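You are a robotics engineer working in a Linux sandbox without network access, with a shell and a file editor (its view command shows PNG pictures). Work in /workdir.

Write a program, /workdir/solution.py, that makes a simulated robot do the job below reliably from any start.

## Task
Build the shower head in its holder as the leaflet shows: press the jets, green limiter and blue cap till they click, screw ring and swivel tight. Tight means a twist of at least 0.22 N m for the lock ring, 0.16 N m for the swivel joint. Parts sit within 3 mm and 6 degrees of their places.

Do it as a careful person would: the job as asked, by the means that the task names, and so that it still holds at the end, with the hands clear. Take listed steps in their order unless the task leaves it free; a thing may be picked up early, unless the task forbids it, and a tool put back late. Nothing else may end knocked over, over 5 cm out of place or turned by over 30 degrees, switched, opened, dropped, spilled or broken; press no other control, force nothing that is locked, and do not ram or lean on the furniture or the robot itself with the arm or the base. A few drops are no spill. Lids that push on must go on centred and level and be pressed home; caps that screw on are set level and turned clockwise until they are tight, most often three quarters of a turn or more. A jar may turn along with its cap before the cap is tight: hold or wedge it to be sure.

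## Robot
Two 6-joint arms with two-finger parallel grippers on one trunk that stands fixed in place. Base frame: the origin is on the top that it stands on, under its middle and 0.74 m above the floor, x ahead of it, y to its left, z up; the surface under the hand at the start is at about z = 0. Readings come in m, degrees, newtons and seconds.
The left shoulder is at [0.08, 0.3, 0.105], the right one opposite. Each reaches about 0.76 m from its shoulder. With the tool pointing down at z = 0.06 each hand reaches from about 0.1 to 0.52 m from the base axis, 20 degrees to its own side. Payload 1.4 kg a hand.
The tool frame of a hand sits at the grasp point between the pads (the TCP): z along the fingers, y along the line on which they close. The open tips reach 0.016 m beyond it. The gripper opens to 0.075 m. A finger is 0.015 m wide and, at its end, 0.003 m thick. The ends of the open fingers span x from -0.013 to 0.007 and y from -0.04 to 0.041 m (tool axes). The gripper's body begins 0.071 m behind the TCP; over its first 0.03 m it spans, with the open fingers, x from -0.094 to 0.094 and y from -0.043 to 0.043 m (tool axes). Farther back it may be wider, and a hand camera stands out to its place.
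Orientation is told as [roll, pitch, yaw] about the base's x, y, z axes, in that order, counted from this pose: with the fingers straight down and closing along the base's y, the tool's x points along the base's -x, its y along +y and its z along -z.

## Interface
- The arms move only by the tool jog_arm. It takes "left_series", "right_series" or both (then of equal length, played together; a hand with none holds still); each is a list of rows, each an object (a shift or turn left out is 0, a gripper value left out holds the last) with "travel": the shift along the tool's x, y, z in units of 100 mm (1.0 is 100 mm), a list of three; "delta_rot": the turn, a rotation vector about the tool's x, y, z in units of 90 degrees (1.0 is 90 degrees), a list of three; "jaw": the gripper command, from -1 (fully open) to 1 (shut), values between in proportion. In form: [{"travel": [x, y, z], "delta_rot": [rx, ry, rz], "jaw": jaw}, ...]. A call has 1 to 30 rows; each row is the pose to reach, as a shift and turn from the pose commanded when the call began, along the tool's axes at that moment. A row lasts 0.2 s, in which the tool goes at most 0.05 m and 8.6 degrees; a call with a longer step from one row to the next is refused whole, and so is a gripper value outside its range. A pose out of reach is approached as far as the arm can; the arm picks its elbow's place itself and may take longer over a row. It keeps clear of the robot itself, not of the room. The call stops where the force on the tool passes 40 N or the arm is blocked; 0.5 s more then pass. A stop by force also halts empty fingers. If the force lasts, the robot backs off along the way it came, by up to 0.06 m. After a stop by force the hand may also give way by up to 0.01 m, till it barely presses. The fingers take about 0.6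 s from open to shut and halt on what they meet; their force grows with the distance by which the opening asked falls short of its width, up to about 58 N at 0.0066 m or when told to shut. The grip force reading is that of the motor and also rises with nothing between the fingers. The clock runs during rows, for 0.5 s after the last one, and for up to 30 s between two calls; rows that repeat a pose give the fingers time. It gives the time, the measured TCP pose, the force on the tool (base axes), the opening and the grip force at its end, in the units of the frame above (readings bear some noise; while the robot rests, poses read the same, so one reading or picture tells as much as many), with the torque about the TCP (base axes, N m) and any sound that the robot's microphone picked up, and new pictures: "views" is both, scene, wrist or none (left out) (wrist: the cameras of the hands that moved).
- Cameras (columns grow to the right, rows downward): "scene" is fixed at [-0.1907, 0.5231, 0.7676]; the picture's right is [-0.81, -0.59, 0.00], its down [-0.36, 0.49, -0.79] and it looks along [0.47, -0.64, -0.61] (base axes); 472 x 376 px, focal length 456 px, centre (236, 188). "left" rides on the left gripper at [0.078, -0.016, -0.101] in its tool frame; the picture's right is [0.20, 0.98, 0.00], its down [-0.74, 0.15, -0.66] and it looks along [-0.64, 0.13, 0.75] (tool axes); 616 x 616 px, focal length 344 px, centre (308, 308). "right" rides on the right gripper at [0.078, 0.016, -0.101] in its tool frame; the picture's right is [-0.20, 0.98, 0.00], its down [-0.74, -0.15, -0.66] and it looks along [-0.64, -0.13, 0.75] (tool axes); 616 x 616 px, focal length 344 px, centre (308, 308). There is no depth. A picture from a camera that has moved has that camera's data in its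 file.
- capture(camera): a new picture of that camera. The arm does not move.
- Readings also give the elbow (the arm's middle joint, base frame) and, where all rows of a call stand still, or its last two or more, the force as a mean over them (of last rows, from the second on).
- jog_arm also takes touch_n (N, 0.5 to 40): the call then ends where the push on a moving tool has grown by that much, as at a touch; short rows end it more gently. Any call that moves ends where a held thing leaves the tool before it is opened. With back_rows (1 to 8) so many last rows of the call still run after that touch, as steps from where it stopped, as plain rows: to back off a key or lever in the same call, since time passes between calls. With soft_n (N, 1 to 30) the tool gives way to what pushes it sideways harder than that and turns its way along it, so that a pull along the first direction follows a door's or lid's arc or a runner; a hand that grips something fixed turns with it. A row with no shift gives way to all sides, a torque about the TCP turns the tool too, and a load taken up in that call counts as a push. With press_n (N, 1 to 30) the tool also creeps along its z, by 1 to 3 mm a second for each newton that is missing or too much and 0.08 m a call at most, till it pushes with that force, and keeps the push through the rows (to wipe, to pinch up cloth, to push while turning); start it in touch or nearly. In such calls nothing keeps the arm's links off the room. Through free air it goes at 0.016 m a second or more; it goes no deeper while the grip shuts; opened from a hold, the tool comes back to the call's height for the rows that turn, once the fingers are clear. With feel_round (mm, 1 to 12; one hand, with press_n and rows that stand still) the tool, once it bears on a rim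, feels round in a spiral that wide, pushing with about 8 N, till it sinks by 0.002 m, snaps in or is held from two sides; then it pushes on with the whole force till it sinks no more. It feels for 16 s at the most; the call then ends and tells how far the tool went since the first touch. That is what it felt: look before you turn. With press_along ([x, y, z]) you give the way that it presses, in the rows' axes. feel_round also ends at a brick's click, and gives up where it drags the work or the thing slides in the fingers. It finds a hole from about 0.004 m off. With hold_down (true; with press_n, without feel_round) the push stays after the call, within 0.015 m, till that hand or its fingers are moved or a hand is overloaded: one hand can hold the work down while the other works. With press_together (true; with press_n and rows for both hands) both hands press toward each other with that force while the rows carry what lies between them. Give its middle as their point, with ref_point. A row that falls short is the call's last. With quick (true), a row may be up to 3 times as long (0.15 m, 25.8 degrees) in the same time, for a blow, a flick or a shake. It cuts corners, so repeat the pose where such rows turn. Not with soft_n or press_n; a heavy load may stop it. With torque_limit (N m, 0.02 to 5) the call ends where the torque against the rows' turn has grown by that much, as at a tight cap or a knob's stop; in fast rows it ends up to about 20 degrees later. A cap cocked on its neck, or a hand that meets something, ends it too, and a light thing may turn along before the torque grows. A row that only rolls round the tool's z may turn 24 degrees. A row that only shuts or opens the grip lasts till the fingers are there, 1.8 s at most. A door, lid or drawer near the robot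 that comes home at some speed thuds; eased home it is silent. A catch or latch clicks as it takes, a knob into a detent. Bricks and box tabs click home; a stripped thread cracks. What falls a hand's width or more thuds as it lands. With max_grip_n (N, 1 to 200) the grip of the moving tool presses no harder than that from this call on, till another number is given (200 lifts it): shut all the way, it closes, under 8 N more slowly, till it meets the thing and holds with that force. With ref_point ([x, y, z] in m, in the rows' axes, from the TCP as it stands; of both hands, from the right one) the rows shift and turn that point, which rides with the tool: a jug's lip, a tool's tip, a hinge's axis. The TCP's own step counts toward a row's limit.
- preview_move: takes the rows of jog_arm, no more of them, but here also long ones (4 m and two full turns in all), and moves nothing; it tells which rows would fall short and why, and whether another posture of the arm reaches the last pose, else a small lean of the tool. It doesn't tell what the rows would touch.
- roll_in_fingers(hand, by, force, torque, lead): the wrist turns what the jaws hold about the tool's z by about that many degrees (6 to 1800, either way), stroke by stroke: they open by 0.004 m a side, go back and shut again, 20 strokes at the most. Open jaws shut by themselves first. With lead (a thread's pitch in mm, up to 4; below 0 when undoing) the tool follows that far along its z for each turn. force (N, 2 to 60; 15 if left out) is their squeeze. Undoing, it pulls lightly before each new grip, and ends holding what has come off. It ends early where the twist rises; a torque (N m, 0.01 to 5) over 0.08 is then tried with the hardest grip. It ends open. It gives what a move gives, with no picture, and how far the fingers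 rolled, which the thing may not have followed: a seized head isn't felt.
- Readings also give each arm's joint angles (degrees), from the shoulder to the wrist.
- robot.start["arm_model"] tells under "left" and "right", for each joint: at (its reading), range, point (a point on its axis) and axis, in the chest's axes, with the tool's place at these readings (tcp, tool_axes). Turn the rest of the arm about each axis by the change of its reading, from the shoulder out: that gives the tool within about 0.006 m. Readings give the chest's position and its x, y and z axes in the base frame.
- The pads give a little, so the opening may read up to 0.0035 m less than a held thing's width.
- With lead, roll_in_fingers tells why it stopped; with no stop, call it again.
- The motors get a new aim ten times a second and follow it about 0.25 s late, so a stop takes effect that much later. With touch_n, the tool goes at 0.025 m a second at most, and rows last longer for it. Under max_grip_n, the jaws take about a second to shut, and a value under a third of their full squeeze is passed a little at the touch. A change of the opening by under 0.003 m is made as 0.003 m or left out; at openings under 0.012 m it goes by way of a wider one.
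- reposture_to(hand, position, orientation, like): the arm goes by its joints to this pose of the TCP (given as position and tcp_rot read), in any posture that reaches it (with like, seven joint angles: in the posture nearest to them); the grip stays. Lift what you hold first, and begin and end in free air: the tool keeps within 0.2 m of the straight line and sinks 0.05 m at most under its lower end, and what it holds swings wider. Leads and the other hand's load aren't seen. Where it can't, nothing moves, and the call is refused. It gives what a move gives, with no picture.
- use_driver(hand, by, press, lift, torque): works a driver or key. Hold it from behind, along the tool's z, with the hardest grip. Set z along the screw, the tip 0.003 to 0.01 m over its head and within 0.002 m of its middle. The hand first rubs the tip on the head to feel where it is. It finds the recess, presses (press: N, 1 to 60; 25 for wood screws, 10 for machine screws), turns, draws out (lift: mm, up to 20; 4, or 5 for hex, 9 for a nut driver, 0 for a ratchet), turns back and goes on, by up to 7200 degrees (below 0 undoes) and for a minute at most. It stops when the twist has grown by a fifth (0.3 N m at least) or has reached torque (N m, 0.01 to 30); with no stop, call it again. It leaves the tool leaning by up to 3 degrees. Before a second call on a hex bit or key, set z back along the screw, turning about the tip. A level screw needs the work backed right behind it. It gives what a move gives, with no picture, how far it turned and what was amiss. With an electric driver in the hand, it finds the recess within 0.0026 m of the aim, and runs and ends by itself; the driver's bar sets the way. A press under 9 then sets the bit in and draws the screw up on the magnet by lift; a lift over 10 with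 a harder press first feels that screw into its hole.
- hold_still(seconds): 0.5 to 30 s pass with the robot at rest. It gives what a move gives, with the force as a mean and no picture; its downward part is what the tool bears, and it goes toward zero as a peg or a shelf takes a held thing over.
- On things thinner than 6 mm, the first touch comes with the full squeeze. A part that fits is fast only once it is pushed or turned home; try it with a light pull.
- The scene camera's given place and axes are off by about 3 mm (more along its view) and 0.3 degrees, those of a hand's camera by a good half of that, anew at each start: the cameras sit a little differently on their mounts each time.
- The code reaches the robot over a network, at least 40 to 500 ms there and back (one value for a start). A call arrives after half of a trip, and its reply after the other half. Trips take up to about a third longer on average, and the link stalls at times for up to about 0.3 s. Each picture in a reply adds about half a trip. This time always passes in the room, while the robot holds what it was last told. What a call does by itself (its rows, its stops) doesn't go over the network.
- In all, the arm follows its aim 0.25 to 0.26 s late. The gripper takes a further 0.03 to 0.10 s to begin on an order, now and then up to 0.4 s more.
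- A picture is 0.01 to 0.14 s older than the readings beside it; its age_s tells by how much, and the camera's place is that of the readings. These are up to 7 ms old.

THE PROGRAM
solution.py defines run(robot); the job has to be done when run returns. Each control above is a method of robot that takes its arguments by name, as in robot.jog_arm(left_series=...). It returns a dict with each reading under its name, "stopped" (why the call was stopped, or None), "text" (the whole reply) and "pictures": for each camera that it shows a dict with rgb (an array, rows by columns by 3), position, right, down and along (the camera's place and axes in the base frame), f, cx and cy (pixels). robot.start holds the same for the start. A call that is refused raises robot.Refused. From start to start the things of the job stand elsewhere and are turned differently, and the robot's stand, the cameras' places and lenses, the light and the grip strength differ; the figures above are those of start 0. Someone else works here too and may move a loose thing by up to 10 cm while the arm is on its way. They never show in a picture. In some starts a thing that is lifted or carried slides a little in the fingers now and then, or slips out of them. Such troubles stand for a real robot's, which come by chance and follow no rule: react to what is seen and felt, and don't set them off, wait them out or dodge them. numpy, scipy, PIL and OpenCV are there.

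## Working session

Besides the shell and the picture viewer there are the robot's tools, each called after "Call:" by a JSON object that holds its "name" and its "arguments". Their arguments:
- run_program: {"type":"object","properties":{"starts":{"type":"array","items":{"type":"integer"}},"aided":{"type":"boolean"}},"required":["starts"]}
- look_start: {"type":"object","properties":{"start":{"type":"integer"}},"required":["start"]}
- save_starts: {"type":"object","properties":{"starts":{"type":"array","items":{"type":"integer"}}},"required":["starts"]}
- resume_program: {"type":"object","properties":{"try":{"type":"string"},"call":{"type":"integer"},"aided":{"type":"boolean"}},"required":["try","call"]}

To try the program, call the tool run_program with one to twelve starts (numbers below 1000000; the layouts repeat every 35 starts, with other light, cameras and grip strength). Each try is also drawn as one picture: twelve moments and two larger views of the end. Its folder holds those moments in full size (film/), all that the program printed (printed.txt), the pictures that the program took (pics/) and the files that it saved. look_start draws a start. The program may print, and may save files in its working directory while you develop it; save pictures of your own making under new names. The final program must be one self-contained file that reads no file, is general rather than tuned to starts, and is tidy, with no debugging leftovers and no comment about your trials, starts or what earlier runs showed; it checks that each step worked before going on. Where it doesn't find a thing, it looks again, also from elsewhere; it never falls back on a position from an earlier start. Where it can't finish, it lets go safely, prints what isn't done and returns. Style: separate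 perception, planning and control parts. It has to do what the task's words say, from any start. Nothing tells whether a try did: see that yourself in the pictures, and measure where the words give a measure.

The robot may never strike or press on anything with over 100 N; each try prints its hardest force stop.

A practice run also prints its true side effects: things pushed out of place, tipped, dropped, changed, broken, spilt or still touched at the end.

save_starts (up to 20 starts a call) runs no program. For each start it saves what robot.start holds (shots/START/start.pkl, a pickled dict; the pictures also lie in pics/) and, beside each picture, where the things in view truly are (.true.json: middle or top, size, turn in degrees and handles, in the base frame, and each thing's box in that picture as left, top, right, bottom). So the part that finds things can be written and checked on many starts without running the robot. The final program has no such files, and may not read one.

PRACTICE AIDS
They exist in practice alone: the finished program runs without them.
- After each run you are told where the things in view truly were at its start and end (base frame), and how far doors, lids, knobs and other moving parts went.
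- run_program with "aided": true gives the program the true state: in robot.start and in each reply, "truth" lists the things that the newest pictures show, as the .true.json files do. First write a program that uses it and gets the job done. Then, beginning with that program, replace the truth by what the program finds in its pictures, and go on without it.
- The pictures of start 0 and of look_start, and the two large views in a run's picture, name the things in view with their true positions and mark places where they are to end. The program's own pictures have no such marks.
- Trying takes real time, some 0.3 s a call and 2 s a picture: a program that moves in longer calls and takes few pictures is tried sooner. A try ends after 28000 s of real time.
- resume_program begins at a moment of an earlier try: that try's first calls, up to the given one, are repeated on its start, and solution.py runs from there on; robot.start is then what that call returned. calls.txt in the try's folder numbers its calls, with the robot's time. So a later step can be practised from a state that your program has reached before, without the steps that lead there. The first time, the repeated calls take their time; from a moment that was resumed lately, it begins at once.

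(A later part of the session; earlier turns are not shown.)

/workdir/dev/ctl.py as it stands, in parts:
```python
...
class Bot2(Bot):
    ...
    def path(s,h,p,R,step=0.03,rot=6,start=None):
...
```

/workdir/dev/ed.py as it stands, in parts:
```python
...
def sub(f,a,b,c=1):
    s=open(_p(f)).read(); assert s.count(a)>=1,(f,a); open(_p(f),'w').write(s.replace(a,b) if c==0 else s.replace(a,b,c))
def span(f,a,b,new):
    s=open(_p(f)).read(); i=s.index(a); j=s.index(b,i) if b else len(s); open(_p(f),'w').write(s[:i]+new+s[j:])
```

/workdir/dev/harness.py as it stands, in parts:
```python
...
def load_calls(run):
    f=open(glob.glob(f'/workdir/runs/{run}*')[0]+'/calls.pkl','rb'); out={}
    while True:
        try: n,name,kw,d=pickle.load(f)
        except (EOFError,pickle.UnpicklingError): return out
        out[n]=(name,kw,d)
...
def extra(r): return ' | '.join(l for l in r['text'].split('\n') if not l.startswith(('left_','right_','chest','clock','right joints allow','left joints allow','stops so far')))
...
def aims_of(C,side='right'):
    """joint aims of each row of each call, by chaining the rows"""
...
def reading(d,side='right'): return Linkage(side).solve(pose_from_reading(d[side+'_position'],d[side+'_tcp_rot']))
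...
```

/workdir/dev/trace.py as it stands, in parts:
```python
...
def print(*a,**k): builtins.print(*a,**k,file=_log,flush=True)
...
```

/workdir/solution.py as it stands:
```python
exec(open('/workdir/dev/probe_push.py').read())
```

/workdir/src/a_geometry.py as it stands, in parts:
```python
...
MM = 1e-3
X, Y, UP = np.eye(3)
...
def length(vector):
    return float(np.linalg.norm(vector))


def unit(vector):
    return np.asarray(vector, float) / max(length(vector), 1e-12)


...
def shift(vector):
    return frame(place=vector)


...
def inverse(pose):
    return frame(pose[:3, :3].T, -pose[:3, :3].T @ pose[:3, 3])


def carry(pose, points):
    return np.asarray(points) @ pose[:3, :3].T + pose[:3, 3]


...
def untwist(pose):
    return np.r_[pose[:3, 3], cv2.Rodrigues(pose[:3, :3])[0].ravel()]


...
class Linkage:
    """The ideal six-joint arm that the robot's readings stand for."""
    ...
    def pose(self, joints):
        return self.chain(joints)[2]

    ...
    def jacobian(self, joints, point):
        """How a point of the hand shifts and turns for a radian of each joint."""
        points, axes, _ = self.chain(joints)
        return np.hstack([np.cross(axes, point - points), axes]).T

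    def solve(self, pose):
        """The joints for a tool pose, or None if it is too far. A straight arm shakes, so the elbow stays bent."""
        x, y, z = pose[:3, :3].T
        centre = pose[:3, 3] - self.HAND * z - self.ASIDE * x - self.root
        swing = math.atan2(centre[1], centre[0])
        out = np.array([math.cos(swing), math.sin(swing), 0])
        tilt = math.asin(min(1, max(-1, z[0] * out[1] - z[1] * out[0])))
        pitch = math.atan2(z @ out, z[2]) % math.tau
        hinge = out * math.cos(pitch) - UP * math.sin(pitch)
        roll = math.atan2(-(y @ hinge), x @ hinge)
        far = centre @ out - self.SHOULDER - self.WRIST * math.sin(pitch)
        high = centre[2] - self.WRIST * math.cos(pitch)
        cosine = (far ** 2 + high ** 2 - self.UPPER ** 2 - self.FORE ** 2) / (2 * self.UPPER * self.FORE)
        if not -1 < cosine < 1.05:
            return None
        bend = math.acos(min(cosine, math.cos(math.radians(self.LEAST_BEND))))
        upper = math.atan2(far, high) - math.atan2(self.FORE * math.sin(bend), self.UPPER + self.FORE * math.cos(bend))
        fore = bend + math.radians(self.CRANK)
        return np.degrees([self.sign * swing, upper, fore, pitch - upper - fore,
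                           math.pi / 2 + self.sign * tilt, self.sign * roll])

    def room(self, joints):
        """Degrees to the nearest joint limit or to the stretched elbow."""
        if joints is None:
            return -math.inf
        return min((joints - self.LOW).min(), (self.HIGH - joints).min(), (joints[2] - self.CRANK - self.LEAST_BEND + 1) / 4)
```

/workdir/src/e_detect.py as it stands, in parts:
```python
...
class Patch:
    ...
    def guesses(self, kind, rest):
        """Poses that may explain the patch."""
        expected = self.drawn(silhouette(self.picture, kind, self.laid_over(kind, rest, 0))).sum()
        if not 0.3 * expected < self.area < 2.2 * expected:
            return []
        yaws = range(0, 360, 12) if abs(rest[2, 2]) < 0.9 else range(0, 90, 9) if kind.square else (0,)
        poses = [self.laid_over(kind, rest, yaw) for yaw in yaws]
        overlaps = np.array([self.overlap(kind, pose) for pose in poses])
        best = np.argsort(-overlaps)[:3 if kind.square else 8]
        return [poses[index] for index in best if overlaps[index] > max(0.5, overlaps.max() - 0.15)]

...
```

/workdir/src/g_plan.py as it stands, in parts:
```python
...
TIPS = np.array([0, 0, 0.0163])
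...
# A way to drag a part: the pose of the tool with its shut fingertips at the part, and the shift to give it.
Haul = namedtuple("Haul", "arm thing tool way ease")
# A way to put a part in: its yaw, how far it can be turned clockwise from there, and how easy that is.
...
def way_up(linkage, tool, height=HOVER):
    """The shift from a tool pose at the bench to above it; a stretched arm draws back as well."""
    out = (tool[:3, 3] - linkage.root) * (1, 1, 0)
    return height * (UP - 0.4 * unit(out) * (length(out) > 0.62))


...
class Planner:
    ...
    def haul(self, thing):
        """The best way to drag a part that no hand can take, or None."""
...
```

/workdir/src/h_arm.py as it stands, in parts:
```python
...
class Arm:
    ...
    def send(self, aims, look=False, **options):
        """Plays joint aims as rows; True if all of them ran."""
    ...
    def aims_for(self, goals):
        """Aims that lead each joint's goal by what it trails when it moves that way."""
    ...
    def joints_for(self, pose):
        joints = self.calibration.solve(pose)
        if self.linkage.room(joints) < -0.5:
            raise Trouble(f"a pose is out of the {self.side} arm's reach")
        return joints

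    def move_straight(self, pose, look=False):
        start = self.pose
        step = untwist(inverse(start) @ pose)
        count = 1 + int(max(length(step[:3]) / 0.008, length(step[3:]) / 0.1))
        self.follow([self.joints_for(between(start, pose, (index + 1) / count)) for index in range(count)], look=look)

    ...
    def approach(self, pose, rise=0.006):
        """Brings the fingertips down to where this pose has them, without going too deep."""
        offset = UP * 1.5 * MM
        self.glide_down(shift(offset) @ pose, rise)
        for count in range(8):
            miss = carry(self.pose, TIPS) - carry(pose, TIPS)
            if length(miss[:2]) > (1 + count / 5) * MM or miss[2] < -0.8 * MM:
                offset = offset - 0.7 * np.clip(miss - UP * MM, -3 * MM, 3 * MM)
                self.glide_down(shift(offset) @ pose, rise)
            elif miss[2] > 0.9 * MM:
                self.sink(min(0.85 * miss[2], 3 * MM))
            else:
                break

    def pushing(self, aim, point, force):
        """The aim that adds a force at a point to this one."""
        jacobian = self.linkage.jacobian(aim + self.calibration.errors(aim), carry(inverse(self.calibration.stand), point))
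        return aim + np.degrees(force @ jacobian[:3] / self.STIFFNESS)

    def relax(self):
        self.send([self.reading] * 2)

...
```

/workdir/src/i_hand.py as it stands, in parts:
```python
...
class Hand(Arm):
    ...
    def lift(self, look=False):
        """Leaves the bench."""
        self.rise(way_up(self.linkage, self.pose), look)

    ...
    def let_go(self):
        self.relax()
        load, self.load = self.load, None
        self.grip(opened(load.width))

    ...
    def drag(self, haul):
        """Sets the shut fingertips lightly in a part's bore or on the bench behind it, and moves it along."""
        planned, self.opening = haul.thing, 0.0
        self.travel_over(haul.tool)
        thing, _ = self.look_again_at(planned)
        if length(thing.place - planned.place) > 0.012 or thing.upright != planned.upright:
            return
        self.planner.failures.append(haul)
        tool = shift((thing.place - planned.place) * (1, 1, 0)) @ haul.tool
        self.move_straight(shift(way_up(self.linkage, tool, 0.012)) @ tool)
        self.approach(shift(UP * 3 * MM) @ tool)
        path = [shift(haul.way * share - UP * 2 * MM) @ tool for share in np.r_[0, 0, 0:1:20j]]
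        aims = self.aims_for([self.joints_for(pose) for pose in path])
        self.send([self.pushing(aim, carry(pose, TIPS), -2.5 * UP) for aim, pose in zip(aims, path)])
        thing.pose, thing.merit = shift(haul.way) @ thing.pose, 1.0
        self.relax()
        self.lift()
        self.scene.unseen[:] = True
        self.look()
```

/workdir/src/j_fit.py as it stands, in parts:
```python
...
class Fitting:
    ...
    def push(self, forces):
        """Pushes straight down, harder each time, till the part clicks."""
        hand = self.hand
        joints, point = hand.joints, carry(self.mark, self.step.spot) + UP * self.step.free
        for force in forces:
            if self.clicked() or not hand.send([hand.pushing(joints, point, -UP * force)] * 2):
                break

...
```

```bash
cd /workdir && export OMP_NUM_THREADS=1 && cat > tmp/lag.py <<'E'
exec(open('/workdir/dev/harness.py').read())
rows=[]
runs=[os.path.basename(p) for p in sorted(glob.glob('runs/04[134]_*'))]
for ri,run in enumerate(runs):
  C=load_calls(run)
  for si,side in enumerate(('left','right')):
    try: A=aims_of(C,side)
    except Exception: continue
    L=Linkage(side); prev=None
    for n in sorted(A):
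        name,kw,d=C[n]
        q=np.delete(d[side+'_joint angles'],2); ik=reading(d,side)
        if ik is not None and ik[2]>45: q=ik
        if prev is not None and not extra(d) and all(a is not None for a in A[n]) and kw.get('views')=='wrist' and len(A[n])>4:
            a=np.array(A[n]); P=L.pose(q)
            for j in range(6):
                mv=a[-1,j]-a[max(-5,-len(a)),j]; mono=abs(np.sum(np.abs(np.diff(a[-5:,j])))-abs(mv))<1e-3
                if abs(mv)>1.5 and mono and carry(P,TIPS)[2]>.035:
                    lever=np.abs(L.jacobian(q,carry(P,(-.03,0,-.11)))[2,j])
                    rows.append((ri,si,j,np.sign(mv),(a[-1,j]-q[j])*np.sign(mv),lever,q[2]-13.76,abs(a[-2,j]-a[-3,j]),n))
        prev=q
R=np.array(rows); np.save('tmp/lag.npy',R)
for j in (1,2,3):
    print('joint',j)
    r=R[R[:,2]==j]; edges=np.quantile(r[:,5],[0,.2,.4,.6,.8,.93,1])
    for lo,hi in zip(edges,edges[1:]):
        print(f'  lever {lo:.2f}-{hi:.2f}',*[f'{s:+d}: n{len(x)} {np.median(x):.2f} sd {x.std():.2f}' for s in (1,-1) for x in [r[(r[:,5]>=lo)&(r[:,5]<=hi)&(r[:,3]==s),4]] if len(x)])
    print('  by run',[[round(float(np.median(x)),2) if len(x)>3 else None for si in (0,1) for x in [r[(r[:,0]==ri)&(r[:,1]==si),4]]] for ri in range(len(runs))])
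r=R[(R[:,2]==2)]
for lo,hi in ((0,25),(25,32),(32,40),(40,50),(50,70),(70,200)):
    print(f'  bend {lo}-{hi}',*[f'{s:+d}: n{len(x)} {np.median(x):.2f} sd {x.std():.2f}' for s in (1,-1) for x in [r[(r[:,6]>=lo)&(r[:,6]<=hi)&(r[:,3]==s),4]] if len(x)])
E
python3 tmp/lag.py
```

```text
joint 1
  lever 0.06-0.26 +1: n48 0.37 sd 0.55 -1: n89 0.51 sd 0.64
  lever 0.26-0.32 +1: n78 0.42 sd 0.55 -1: n58 0.82 sd 0.84
  lever 0.32-0.38 +1: n97 0.60 sd 0.70 -1: n39 1.40 sd 1.13
  lever 0.38-0.44 +1: n108 0.68 sd 1.01 -1: n28 1.07 sd 1.15
  lever 0.44-0.55 +1: n82 0.83 sd 0.73 -1: n7 1.91 sd 0.76
  lever 0.55-0.60 +1: n35 0.73 sd 0.65 -1: n13 1.59 sd 0.25
  by run [[None, 0.6], [0.04, 0.41], [0.65, 0.39], [0.68, 0.66], [0.76, 0.54], [0.87, 0.65], [None, 0.76], [0.78, 0.45], [0.58, 0.71], [0.72, 0.58], [0.58, 0.84], [0.76, 0.64], [0.65, 0.66], [0.73, 1.12]]
joint 2
  lever 0.14-0.25 +1: n73 0.54 sd 0.76 -1: n98 0.58 sd 0.55
  lever 0.25-0.26 +1: n71 0.60 sd 1.63 -1: n100 0.58 sd 1.47
  lever 0.26-0.27 +1: n75 0.57 sd 0.99 -1: n95 0.63 sd 1.26
  lever 0.27-0.29 +1: n75 0.51 sd 0.98 -1: n96 0.77 sd 1.06
  lever 0.29-0.33 +1: n55 0.69 sd 0.76 -1: n56 0.58 sd 1.02
  lever 0.33-0.37 +1: n28 0.20 sd 0.57 -1: n32 0.73 sd 1.36
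  by run [[0.47, 0.61], [None, 0.39], [0.73, 0.53], [0.38, 0.51], [0.62, 0.64], [0.29, 0.63], [None, 0.69], [0.65, 0.52], [0.83, 0.64], [0.6, 0.7], [0.52, 0.67], [0.69, 0.53], [0.83, 0.66], [0.79, 0.64]]
joint 3
  lever 0.00-0.01 +1: n106 0.41 sd 0.58 -1: n48 0.39 sd 0.47
  lever 0.01-0.02 +1: n117 0.41 sd 0.68 -1: n36 0.46 sd 0.68
  lever 0.02-0.03 +1: n99 0.31 sd 1.33 -1: n55 0.47 sd 1.12
  lever 0.03-0.06 +1: n78 0.46 sd 0.71 -1: n75 0.55 sd 1.17
  lever 0.06-0.09 +1: n45 0.14 sd 1.33 -1: n55 0.85 sd 1.25
  lever 0.09-0.12 +1: n16 0.08 sd 0.88 -1: n38 1.15 sd 0.83
  by run [[0.5, 0.41], [None, 0.4], [None, 0.4], [0.17, 0.49], [0.38, 0.48], [0.3, 0.51], [None, 0.3], [0.33, 0.34], [0.48, 0.51], [0.47, 0.69], [0.41, 0.13], [0.48, 0.3], [0.44, 0.45], [0.34, 0.7]]
  bend 0-25 +1: n2 0.46 sd 0.31 -1: n26 -0.36 sd 1.59
  bend 25-32 +1: n15 0.10 sd 0.53 -1: n22 -0.23 sd 2.20
  bend 32-40 +1: n11 1.45 sd 2.33 -1: n52 0.22 sd 1.62
  bend 40-50 +1: n26 0.94 sd 1.71 -1: n68 0.79 sd 1.32
  bend 50-70 +1: n93 0.56 sd 1.14 -1: n101 0.63 sd 0.68
  bend 70-200 +1: n230 0.53 sd 0.71 -1: n208 0.65 sd 0.63
```

```bash
cd /workdir && export OMP_NUM_THREADS=1 && python3 - <<'E'
exec(open('dev/ed.py').read())
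sub('src/a_geometry.py','''        return min((joints - self.LOW).min(), (self.HIGH - joints).min(), (joints[2] - self.CRANK - self.LEAST_BEND + 1) / 4)''','''        bend = joints[2] - self.CRANK - self.LEAST_BEND
        return min((joints - self.LOW).min(), (self.HIGH - joints).min(), max(bend - 3, 0) / 4)''')
sub('src/a_geometry.py','-1 < cosine < 1.05','-1 < cosine < 1.1')
sub('src/h_arm.py','''offset = offset - 0.7 * np.clip(miss - UP * MM, -3 * MM, 3 * MM)''','''offset = np.clip(offset - 0.7 * np.clip(miss - UP * MM, -5 * MM, 5 * MM), -0.012, 0.015)''')
sub('src/h_arm.py','''    def relax(self):''','''    def pressing_down(self, joints, point, force):
        """The aim for a hard push. The robot takes an arm far off its aim as blocked, so a push with a stretched
        arm leans outward, where the arm yields less."""
        tool = self.linkage.pose(joints)
        out = unit((tool - self.linkage.pose(self.pushing(joints, point, -5 * UP)))[:3, 3] * (1, 1, 0))
        for lean in np.linspace(0, 0.6, 13):
            aim = self.pushing(joints, point, (out * lean - UP) * force)
            strain = untwist(inverse(tool) @ self.linkage.pose(aim))
            if length(strain[:3]) < 0.12 and length(strain[3:]) < 0.31:
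                break
        return aim

    def relax(self):''')
sub('src/j_fit.py','hand.pushing(joints, point, -UP * force)','hand.pressing_down(joints, point, force)')
sub('src/e_detect.py','best = np.argsort(-overlaps)[:3 if kind.square else 8]','best = np.argsort(-overlaps)[:10 if kind.square else 8]')
sub('src/g_plan.py','''Haul = namedtuple("Haul", "arm thing tool way ease")''','''Haul = namedtuple("Haul", "arm thing tool way ease")''')
span('src/i_hand.py','        self.move_straight(shift(way_up(self.linkage, tool, 0.012)) @ tool)','        self.relax()\n        self.lift()','''        self.move_straight(shift(way_up(self.linkage, tool, 0.02)) @ tool)
        self.approach(shift(UP * 2 * MM) @ tool)
        force = -3 * UP * (carry(tool, TIPS)[2] > 0.01)
        path = [shift(haul.way * share) @ tool for share in np.r_[0, 0, 0:1:20j, 1]]
        aims = self.aims_for([self.joints_for(pose) for pose in path])
        self.send([self.pushing(aim, carry(pose, TIPS), force) for aim, pose in zip(aims, path)])
        thing.pose, thing.merit = shift((self.pose - tool)[:3, 3] * (1, 1, 0)) @ thing.pose, 1.0
''')
E
cat > tmp/slips.py <<'E'
exec(open('/workdir/dev/harness.py').read())
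for p in sorted(glob.glob('runs/0[234]*/calls.pkl')):
    run=p.split('/')[1]
    log=open(f'runs/{run}/log.txt').read() if os.path.exists(f'runs/{run}/log.txt') else ''
    if 'left the tool' not in log: continue
    C=load_calls(run); ns=sorted(k for k in C if k==int(k))
    H=[t for t in C[0][2].get('truth',[]) if t['name']=='shower face plate']
    for n in ns:
        d=C[n][2]
        if 'left the tool' in d['text']:
            side='left' if 'left_series' in C[n][1] else 'right'
            m=n-1; dist=0; last=np.array(d[side+'_position'])
            while m>0:
                e=C[m][2]
                if side+'_width' in e:
                    if e[side+'_grasp_force']<8: break
                    dist+=length(np.array(e[side+'_position'])-last); last=np.array(e[side+'_position']); t0=e['clock']
                m-=1
            print(run,n,f'carried {dist*1e3:.0f} mm, {d["clock"]-t0:.1f} s, z {d[side+"_position"][2]*1e3:.0f}, to holder {length(np.array(d[side+"_position"][:2])-H[0]["centre"][:2])*1e3 if H else -1:.0f}',re.findall(r'the (\w+(?: ring)?) slipped',log))
E
python3 tmp/slips.py; ls -d runs/0[34]* | wc -l
```

```text
034_start13 34 carried 38 mm, 1.8 s, z 68, to holder 195 ['jet']
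038_start13 273 carried 351 mm, 5.8 s, z 154, to holder 43 ['limiter', 'swivel']
038_start13 349 carried 132 mm, 4.2 s, z 148, to holder 131 ['limiter', 'swivel']
038_start17 289 carried 47 mm, 1.9 s, z 82, to holder 201 ['swivel', 'swivel']
038_start17 310 carried 46 mm, 1.9 s, z 108, to holder 191 ['swivel', 'swivel']
041_start12 156 carried 129 mm, 4.5 s, z 108, to holder 189 ['lock ring']
041_start28 149 carried 229 mm, 5.4 s, z 140, to holder 104 ['spreader']
041_start32 299 carried 130 mm, 5.0 s, z 150, to holder 223 ['swivel']
53
```

```bash
cd /workdir; ls; wc -l src/*.py; cat dev/build.sh dev/stub.sh dev/bench2.sh
```

```text
dev
old
pics
runs
shots
solution.py
src
start0
tmp
   205 src/a_geometry.py
   238 src/b_models.py
   181 src/c_vision.py
   111 src/d_calibration.py
   177 src/e_detect.py
   117 src/e_scene.py
   154 src/f_space.py
   401 src/g_plan.py
   191 src/h_arm.py
   224 src/i_hand.py
   236 src/j_fit.py
   191 src/k_job.py
  2426 total
#!/bin/bash
# final single file
cd /workdir; first=1; : > solution.py
for f in src/*.py; do [ $first = 1 ] || printf '\n\n' >> solution.py; first=0; cat $f >> solution.py; done
python3 -m py_compile solution.py && wc -l solution.py; rm -rf __pycache__
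#!/bin/bash
echo "exec(open('/workdir/dev/trace.py').read())" > /workdir/solution.py
#!/bin/bash
export OMP_NUM_THREADS=1; cd /workdir
python3 dev/bench.py "($1)[0::2]" > /tmp/b0.txt 2>&1 &  python3 dev/bench.py "($1)[1::2]" > /tmp/b1.txt 2>&1; wait; cat /tmp/b0.txt /tmp/b1.txt
```

```bash
cd /workdir; cat src/a_geometry.py src/b_models.py
```

```text
"""Builds the shower head in its holder, in the order that the leaflet shows.

The file has four parts: geometry and models, perception, planning, control.
Lengths are in metres, joint angles in degrees, poses are 4 x 4 matrices.
"""
import contextlib
import itertools
import math
import re
from collections import namedtuple

import cv2
import numpy as np
from scipy.spatial import ConvexHull

MM = 1e-3
X, Y, UP = np.eye(3)


class Trouble(Exception):
    """A step did not work out."""


class Blocked(Trouble):
    """An arm didn't get to where it was sent."""


class Missing(Trouble):
    """A part is no longer where it was."""

    def __init__(self, thing, how):
        super().__init__(f"the {thing.kind.name} {how}")
        self.thing = thing


# =============================================================================
# Geometry
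# =============================================================================

def length(vector):
    return float(np.linalg.norm(vector))


def unit(vector):
    return np.asarray(vector, float) / max(length(vector), 1e-12)


def angle_between(one, other):
    return math.degrees(math.acos(np.clip(unit(one) @ unit(other), -1, 1)))


def bearing(vector):
    return math.degrees(math.atan2(vector[1], vector[0]))


def wrapped(degrees, period=360.0):
    return (degrees + period / 2) % period - period / 2


def frame(turn=np.eye(3), place=(0, 0, 0)):
    pose = np.eye(4)
    pose[:3, :3], pose[:3, 3] = turn, place
    return pose


def shift(vector):
    return frame(place=vector)


def about(axis, degrees, through=(0, 0, 0)):
    """The turn about a line."""
    turn = cv2.Rodrigues(unit(axis) * math.radians(degrees))[0]
    return frame(turn, through - turn @ through)


def stance(place, yaw):
    return shift(place) @ about(UP, yaw)


def inverse(pose):
    return frame(pose[:3, :3].T, -pose[:3, :3].T @ pose[:3, 3])


def carry(pose, points):
    return np.asarray(points) @ pose[:3, :3].T + pose[:3, 3]


def tilt_of(pose):
    return angle_between(pose[:3, 2], UP)


def twist(six):
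    """The pose given by a shift and a rotation vector."""
    return frame(cv2.Rodrigues(np.array(six[3:], float))[0], six[:3])


def untwist(pose):
    return np.r_[pose[:3, 3], cv2.Rodrigues(pose[:3, :3])[0].ravel()]


def turning(one, other, through=(0, 0, 0)):
    """The shortest turn that takes one direction into the other."""
    axis = np.cross(one, other)
    return about(axis if length(axis) > 1e-9 else X, angle_between(one, other), through)


def between(one, other, share):
    return one @ twist(untwist(inverse(one) @ other) * share)


POINTING_DOWN = frame(np.diag([-1.0, 1.0, -1.0]))


def hand_turn(yaw, lean):
    """Fingers down, then leant forward about the line on which they close."""
    return about(UP, yaw) @ about(Y, -lean) @ POINTING_DOWN


def pose_from_reading(position, angles):
    roll, pitch, yaw = angles
    return shift(position) @ about(UP, yaw) @ about(Y, pitch) @ about(X, roll) @ POINTING_DOWN


def reading_from_pose(pose):
    turn = (pose @ POINTING_DOWN)[:3, :3]
    angles = math.atan2(turn[2, 1], turn[2, 2]), -math.asin(np.clip(turn[2, 0], -1, 1)), bearing(turn[:, 0])
    return pose[:3, 3].tolist(), [math.degrees(angles[0]), math.degrees(angles[1]), angles[2]]


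class Linkage:
    """The ideal six-joint arm that the robot's readings stand for."""

    LOW = np.array([-120.0, -88, 2, -88, 2, -118])
    HIGH = np.array([120.0, 118, 175, 88, 178, 118])
    SHOULDER, UPPER, FORE, CRANK, WRIST, HAND, ASIDE = 0.02, 0.264, 0.2523, 13.76, 0.0764, 0.1639, 0.044
    LEAST_BEND = 17

    def __init__(self, side):
        self.side, self.sign = side, 1 if side == "right" else -1
        self.root = np.array([0.06, -0.3 * self.sign, 0.105])

    def chain(self, joints):
        """A point on each joint's axis, the axes, and the tool's pose."""
        swing, upper, fore, wrist, tilt, roll = np.radians(joints)
        out = np.array([math.cos(swing), self.sign * math.sin(swing), 0])
        across = np.array([-out[1], out[0], 0])

        def along(angle):
            return out * math.sin(angle) + UP * math.cos(angle)

        pitch = upper + fore + wrist
        shoulder = self.root + self.SHOULDER * out
        elbow = shoulder + self.UPPER * along(upper)
        knuckle = elbow + self.FORE * along(upper + fore - math.radians(self.CRANK))
        centre = knuckle + self.WRIST * along(pitch)
        hinge = along(pitch + math.pi / 2)
        tilt, roll = self.sign * (tilt - math.pi / 2), self.sign * roll
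        z = along(pitch) * math.cos(tilt) - across * math.sin(tilt)
        side = across * math.cos(tilt) + along(pitch) * math.sin(tilt)
        x = hinge * math.cos(roll) + side * math.sin(roll)
        y = side * math.cos(roll) - hinge * math.sin(roll)
        points = np.array([self.root, shoulder, elbow, knuckle, centre, centre])
        axes = np.array([self.sign * UP, across, across, across, self.sign * hinge, self.sign * z])
        return points, axes, frame(np.array([x, y, z]).T, centre + self.HAND * z + self.ASIDE * x)

    def pose(self, joints):
        return self.chain(joints)[2]

    def wrist_reach(self, joints):
        """How far out from the stand's axis the wrist is."""
        slopes = np.sin(np.radians(np.cumsum(joints[1:4]) - (0, self.CRANK, 0)))
        return self.SHOULDER + slopes @ (self.UPPER, self.FORE, self.WRIST)

    def jacobian(self, joints, point):
        """How a point of the hand shifts and turns for a radian of each joint."""
        points, axes, _ = self.chain(joints)
        return np.hstack([np.cross(axes, point - points), axes]).T

    def solve(self, pose):
        """The joints for a tool pose, or None if it is too far. A straight arm shakes, so the elbow stays bent."""
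        x, y, z = pose[:3, :3].T
        centre = pose[:3, 3] - self.HAND * z - self.ASIDE * x - self.root
        swing = math.atan2(centre[1], centre[0])
        out = np.array([math.cos(swing), math.sin(swing), 0])
        tilt = math.asin(min(1, max(-1, z[0] * out[1] - z[1] * out[0])))
        pitch = math.atan2(z @ out, z[2]) % math.tau
        hinge = out * math.cos(pitch) - UP * math.sin(pitch)
        roll = math.atan2(-(y @ hinge), x @ hinge)
        far = centre @ out - self.SHOULDER - self.WRIST * math.sin(pitch)
        high = centre[2] - self.WRIST * math.cos(pitch)
        cosine = (far ** 2 + high ** 2 - self.UPPER ** 2 - self.FORE ** 2) / (2 * self.UPPER * self.FORE)
        if not -1 < cosine < 1.1:
            return None
        bend = math.acos(min(cosine, math.cos(math.radians(self.LEAST_BEND))))
        upper = math.atan2(far, high) - math.atan2(self.FORE * math.sin(bend), self.UPPER + self.FORE * math.cos(bend))
        fore = bend + math.radians(self.CRANK)
        return np.degrees([self.sign * swing, upper, fore, pitch - upper - fore,
                           math.pi / 2 + self.sign * tilt, self.sign * roll])

    def room(self, joints):
        """Degrees to the nearest joint limit or to the stretched elbow."""
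        if joints is None:
            return -math.inf
        bend = joints[2] - self.CRANK - self.LEAST_BEND
        return min((joints - self.LOW).min(), (self.HIGH - joints).min(), max(bend - 3, 0) / 4)
# =============================================================================
# Models: the shapes of the holder, the parts and the fingers (given in mm)
# =============================================================================

# Points on edges, each with the edge's direction and the way out of the surface.
# contrast: +1 if the outside is brighter, -1 if darker, 0 if it can be either.
# rim: the point counts only where it lies on the body's outline.
Edges = namedtuple("Edges", "points tangents outwards contrast rim")


def edges_at(points, tangents, outwards, contrast, rim):
    count = len(points)
    return Edges(points * MM, np.broadcast_to(tangents, (count, 3)), np.broadcast_to(outwards, (count, 3)),
                 np.full(count, contrast), np.full(count, rim))


def joined(edge_sets):
    return Edges(*map(np.concatenate, zip(*edge_sets)))


def spokes(angles):
    return np.c_[np.cos(angles), np.sin(angles), np.zeros(len(angles))]


def circle(radius, height, centre=(0, 0), contrast=0, rim=False):
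    count = 8 * round(1 + radius / 4)
    out = spokes((np.arange(count) + 0.5) * math.tau / count)
    return edges_at(out * radius + (*centre, height), np.cross(UP, out), out, contrast, rim)


def line(start, end, outward, contrast=0, rim=False, count=24):
    start, way = np.array(start, float), np.subtract(end, start)
    shares = np.linspace(0.07, 0.93, count)[:, None]
    return edges_at(start + shares * way, unit(way), np.array(outward, float), contrast, rim)


def corners(half_x, half_y, height):
    return np.array([(half_x, half_y, height), (-half_x, half_y, height),
                     (-half_x, -half_y, height), (half_x, -half_y, height)], float)


def rectangle(half_x, half_y, height, contrast=0, rim=False):
    ends = corners(half_x, half_y, height)
    return joined(line(a, b, np.cross(unit(b - a), UP), contrast, rim) for a, b in zip(ends, np.roll(ends, -1, 0)))


def convex(*points):
    """The half-spaces (normals, limits) of the convex solid around some sets of points."""
    planes = np.unique(ConvexHull(np.vstack(points)).equations.round(7), axis=0)
    return planes[:, :3], -planes[:, 3] * MM


def cone(low, high, sides=24):
    """The solid between two polygons, each given as (distance to its sides, height).
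    A flat one gets upright sides too, which keep it from growing wide with a margin."""
    out = spokes((np.arange(sides) + 0.5) * math.tau / sides) / math.cos(math.pi / sides)
    solids = [convex(out * low[0] + UP * low[1], out * high[0] + UP * high[1])]
    if abs(high[0] - low[0]) > high[1] - low[1]:
        widest = max(low[0], high[0])
        solids.append(cone((widest, low[1]), (widest, high[1]), sides))
    return tuple(map(np.concatenate, zip(*solids)))


def block(half_x, half_y, bottom, top, centre=(0, 0)):
    return convex(corners(half_x, half_y, bottom) + (*centre, 0), corners(half_x, half_y, top) + (*centre, 0))


def blocked(solids, eye, points, margin=0.0):
    """Whether one of the solids lies on the way from the eye to each point."""
    hidden = np.zeros(len(points), bool)
    for normals, limits in solids:
        slack, rate = limits + margin - points @ normals.T, (eye - points) @ normals.T
        share = slack / np.where(np.abs(rate) < 1e-12, 1e-12, rate)
        hidden |= np.where(rate < 0, share, 0).max(1).clip(0) < np.where(rate >= 0, share, 1).min(1).clip(max=1)
    return hidden


class Body:
    """A shape as a camera sees it: fixed edges, a turned profile, and solids that hide things."""

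    def __init__(self, edges=(), solids=(), profile=()):
        self.profile = np.array(profile, float).reshape(-1, 2)
        self.flanks = [(a, b) for a, b in zip(self.profile, self.profile[1:]) if b[1] > a[1]]
        self.edges = joined([*edges, *(circle(r, z, rim=True) for r, z in self.profile)])
        self.solids = [*solids, *(cone(a * (0.99, 1), b * (0.99, 1)) for a, b in self.flanks)]

    def outline(self, eye):
        """The edges with the limbs of the round flanks, seen from a point in the body's frame."""
        found = [self.edges]
        for low, high in self.flanks:
            slope = (high[0] - low[0]) / (high[1] - low[1])
            cosine = (low[0] + slope * (eye[2] / MM - low[1])) / max(length(eye[:2]) / MM, 1e-6)
            count = round((high[1] - low[1]) / 1.6)
            if abs(cosine) < 0.98 and count > 1:
                for out in spokes(math.atan2(eye[1], eye[0]) + math.acos(cosine) * np.array([1, -1])):
                    found.append(line(out * low[0] + UP * low[1], out * high[0] + UP * high[1], out, 0, True, count))
        return joined(found)


BASE_EDGES = [rectangle(73.7, 89.7, 10.5, 1, rim=True), *(circle(4, 13.4, at[:2], -1) for at in corners(55, 82, 0))]
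PLATE_EDGES = [rectangle(60, 60, 20, -1), circle(13.85, 20), *(circle(9.76, 20, at[:2], 1) for at in corners(34, 34, 0))]
STEM_EDGES = [circle(6.3, 94), circle(9.15, 94)]
STEM_PROFILE = [(13.7, 20), (13.7, 33.6), (9.9, 33.6), (9.9, 93)]
HOLDER_SOLIDS = [block(73.7, 89.7, 0, 10.5), block(60, 60, 10.5, 20), block(72, 40, 10.5, 17), block(40, 72, 10.5, 17)]

HOLDER = Body(BASE_EDGES + PLATE_EDGES + STEM_EDGES, HOLDER_SOLIDS, STEM_PROFILE)
PLATE = Body(PLATE_EDGES + STEM_EDGES, HOLDER_SOLIDS, STEM_PROFILE)
STEM = Body(STEM_EDGES, HOLDER_SOLIDS, STEM_PROFILE)
HOLDER_HULL = [*HOLDER_SOLIDS, cone((13.7, 20), (13.7, 33.6), 8), cone((10, 33.6), (10, 94), 12)]

# The holder is bolted to the bench, and its x points to the leaflet and the wall behind that.
BENCH_LOW, BENCH_HIGH = np.array([-0.44, -0.67]), np.array([0.38, 0.66])
WALLS = [block(100, 1500, 0, 1500, (500, 0)), block(1500, 100, 0, 1500, (0, -780))]


def leaflet_body():
    """The sheet on its wedge; it faces along -x."""
    low, high, half = np.array([-96, 0, 5]), np.array([52, 0, 261]), 210 * Y
    slant = unit(high - low)
    edges = [line(low - half, low + half, -slant, -1, count=40), line(high - half, high + half, slant, -1, count=40),
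             line(low - half, high - half, -Y, -1), line(low + half, high + half, Y, -1)]
    sheet = [low - half, low + half, high - half, high + half]
    return Body(edges, [convex(sheet, corners(96, 209.5, 0), corners(1, 209.5, 259) + 56 * X)])


LEAFLET = leaflet_body()


def finger_point(side, width, finger, x, out, z):
    """A point of a finger (+1 or -1), counted outward from its inner face, in the tool's frame."""
    return np.array([x, finger * (1 if side == "right" else -1) * (width / MM / 2 + out), z])


FINGER_LINES = {
    1: [((6.2, 2.6, 16.7), (6.05, 7.4, -9.5), 1), ((6.05, 7.7, -11.3), (5.6, 24.9, -51.4), 1),
        ((-7.4, -0.35, 11.9), (-44, 2.1, -27.4), -1), ((-6, 0.1, 14.2), (5.1, 0.1, 14.7), -1)],
    -1: [((5.6, 2.7, 16.45), (5.8, 6.9, -8.3), 1), ((5.9, 6.4, -8.9), (6.3, 21.9, -47.2), 1),
         ((-7.2, -0.45, 14.3), (-44, 1.5, -27.7), -1), ((-6, 0.05, 16), (5.1, 0.1, 16.2), -1)]}
FINGER_PIECES = [
    [(6, 0, 16.3), (-6, 0, 16.3), (6, 2.8, 16.3), (6, 7.4, -10), (6, 0, -10), (-29, 0, -10)],
    [(6, 7.4, -10), (6, 0, -10), (-29, 0, -10), (6, 26, -52), (6, 26, -69), (6, 0, -69), (-84, 2, -69)]]


def fingers_body(side, width):
    return Body([line(finger_point(side, width, finger, *start), finger_point(side, width, finger, *end),
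                      finger_point(side, 0, finger, 0, out, 0), 1, count=8 + round(abs(end[2] - start[2]) / 3))
                 for finger, lines in FINGER_LINES.items() for start, end, out in lines])


def shell_body():
    eaves, neck = corners(60, 60, 15.5), corners(12.5, 12.5, 37)
    ridges = [line(low, high, unit(np.cross(low, UP))) for low, high in zip(eaves, neck)]
    return Body([circle(10.65, 47.8), circle(18.7, 47.8), rectangle(60, 60, 15.5), rectangle(60, 60, 0, rim=True), *ridges],
                [block(59.8, 59.8, 0, 15.5), cone((59.8, 15.5), (12.3, 37), 4)], [(18.9, 35), (18.9, 47.3)])


class Kind:
    """A sort of part. Its frame is at the middle of its foot.

    grip: the radius of the band by which it is put in, and the least height of the fingertips.
    waist: the radius and the height of a band by which it can be taken from below.
    tilts: how far its axis is from upright as it usually rests, and as it may rest after a fall.
    """

    def __init__(self, name, colour, body, grip, waist=None, tilts=((0,), ()), hull=None, chrome=False,
                 bored=False, reversible=False):
        self.name, self.colour, self.body = name, colour, body
        self.chrome, self.bored, self.reversible = chrome, bored, reversible
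        self.grip_width, self.tip_height, self.waist = 2 * grip[0] * MM, grip[1] * MM, waist
        self.cloud = body.edges.points[ConvexHull(body.edges.points).vertices]
        self.height, self.radius = self.cloud[:, 2].max(), np.hypot(*self.cloud[:, :2].T).max()
        self.middle = UP * self.height / 2
        self.hull = hull or [cone((self.radius / MM, 0), (self.radius / MM, self.height / MM), 12)]
        self.usual_rests = [self.resting(tilt) for tilt in tilts[0]]
        self.rests = self.usual_rests + [self.resting(tilt) for tilt in tilts[1]]
        self.releases = [self.resting(tilt_of(rest) + lean) for rest in self.rests[:2] for lean in (0, 16)]
        self.square = not len(body.profile) or self.radius > 1.2 * body.profile[:, 0].max() * MM

    def resting(self, tilt):
        """Its pose on the bench with its middle over the origin and its top tipped toward x."""
        tipped = about(Y, tilt) @ shift(-self.middle)
        return shift(-UP * carry(tipped, self.cloud)[:, 2].min()) @ tipped

    def settled(self, pose):
        """The pose that it takes, upright or on its side, when it is released in this one."""
        rest, middle = min(self.rests[:2], key=lambda rest: abs(tilt_of(rest) - tilt_of(pose))), carry(pose, self.middle)
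        axis = carry(about(UP, bearing(pose[:, 2])), rest[:3, 2])
        return shift(UP * (carry(rest, self.middle) - middle)[2]) @ turning(pose[:3, 2], axis, middle) @ pose


JET_BODY = Body(profile=[(8.9, 0), (9.5, 0.7), (9.5, 7), (13.1, 7), (13.5, 7.4), (13.5, 8.6), (13.1, 9), (11, 9),
                         (11, 19), (10.2, 19.8)])
SPREADER_BODY = Body([circle(10.7, 14, contrast=1), circle(16, 14), circle(16, 3.3)],
                     profile=[(40, 0), (40, 2.8), (16, 3.3), (16, 14)])
SHELL_BODY = shell_body()
RING_BODY = Body([circle(10.7, 0), circle(10.7, 12)],
                 profile=[(17.7, 0), (18.2, 0.7), (18.2, 11.3), (17.7, 12)])
LIMITER_BODY = Body([circle(2.75, 16, contrast=1)],
                    profile=[(5.4, 0), (6, 0.8), (6, 6.7), (8.7, 6.7), (8.7, 15), (7.7, 16)])
SWIVEL_BODY = Body([circle(11, 0), circle(8.1, 54), circle(15.6, 0), circle(14.4, 54)],
                   profile=[(16, 0.4), (16, 23.7), (14, 24), (13, 28), (12.4, 32.5), (9.5, 38), (9.5, 40),
                            (14.9, 40.5), (14.9, 53.5)])
FILTER_BODY = Body([circle(5.35, 0), circle(5.35, 21)], profile=[(7, 0), (7.7, 1), (7.7, 20), (7, 21)])
CAP_BODY = Body([circle(15.5, 0)], profile=[(17.9, 0), (18, 17), (17.6, 17.7)])

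JET = Kind("jet", "teal", JET_BODY, (11, 12.7), (13.5, 7), ((0,), (104, 58, 180)))
SPREADER = Kind("spreader", "pale", SPREADER_BODY, (16, 5.5),
                hull=[cone((40, 0), (40, 3), 12), cone((16, 3), (16, 14), 12)], bored=True)
SHELL = Kind("shell", "pale", SHELL_BODY, (19, 38),
             hull=[*SHELL_BODY.solids[:2], cone((19, 35), (19, 47.8), 12)], chrome=True, bored=True)
RING = Kind("lock ring", "brass", RING_BODY, (18, 4.5), (18, 6), ((0,), (90,)), bored=True, reversible=True)
LIMITER = Kind("limiter", "green", LIMITER_BODY, (8.7, 9.3), (8.7, 8), ((0,), (90, 65, 180)))
SWIVEL = Kind("swivel", "pale", SWIVEL_BODY, (15, 39.5), (16, 12), ((0, 92), (180,)), chrome=True)
FILTER = Kind("filter", "orange", FILTER_BODY, (7.7, 13), (7.7, 8), ((0,), (90,)), reversible=True)
CAP = Kind("cap", "blue", CAP_BODY, (18, 6), (18, 7), ((0,), (90, 180)))
KINDS = [JET, SPREADER, SHELL, RING, LIMITER, SWIVEL, FILTER, CAP]


# The steps of the leaflet. Heights are those of the part's foot over the bench: at mouth it meets the rim
# that it has to pass, it drops freely down to free, and it is fast at home. guide is what it is lined up with.
# fixing is "rest", "snap" or "screw"; twist is what a screwed part must bear, in N m.
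Step = namedtuple("Step", "kind spot mouth free home fixing twist guide")


def leaflet_step(kind, mouth, free, home, fixing, twist=0.0, guide=(STEM, 0), spot=(0, 0, 0)):
    return Step(kind, np.array(spot) * MM, mouth * MM, free * MM, home * MM, fixing, twist,
                (guide[0], shift(UP * guide[1] * MM)))


STEPS = [*(leaflet_step(JET, 20, 14, 13, "snap", guide=(PLATE, 0), spot=spot) for spot in corners(34, 34, 0)),
         leaflet_step(SPREADER, 94, 33.6, 33.6, "rest"),
         leaflet_step(SHELL, 59, 20.3, 20.3, "rest"),
         leaflet_step(RING, 94, 73.5, 68, "screw", 0.22),
         leaflet_step(LIMITER, 94, 89, 88, "snap"),
         leaflet_step(SWIVEL, 104, 89, 84, "screw", 0.16, guide=(LIMITER_BODY, 88)),
         leaflet_step(FILTER, 138, 126.5, 126.5, "rest", guide=(SWIVEL_BODY, 84)),
         leaflet_step(CAP, 138, 134.3, 133.3, "snap", guide=(SWIVEL_BODY, 84))]
PITCH = 2 * MM
```

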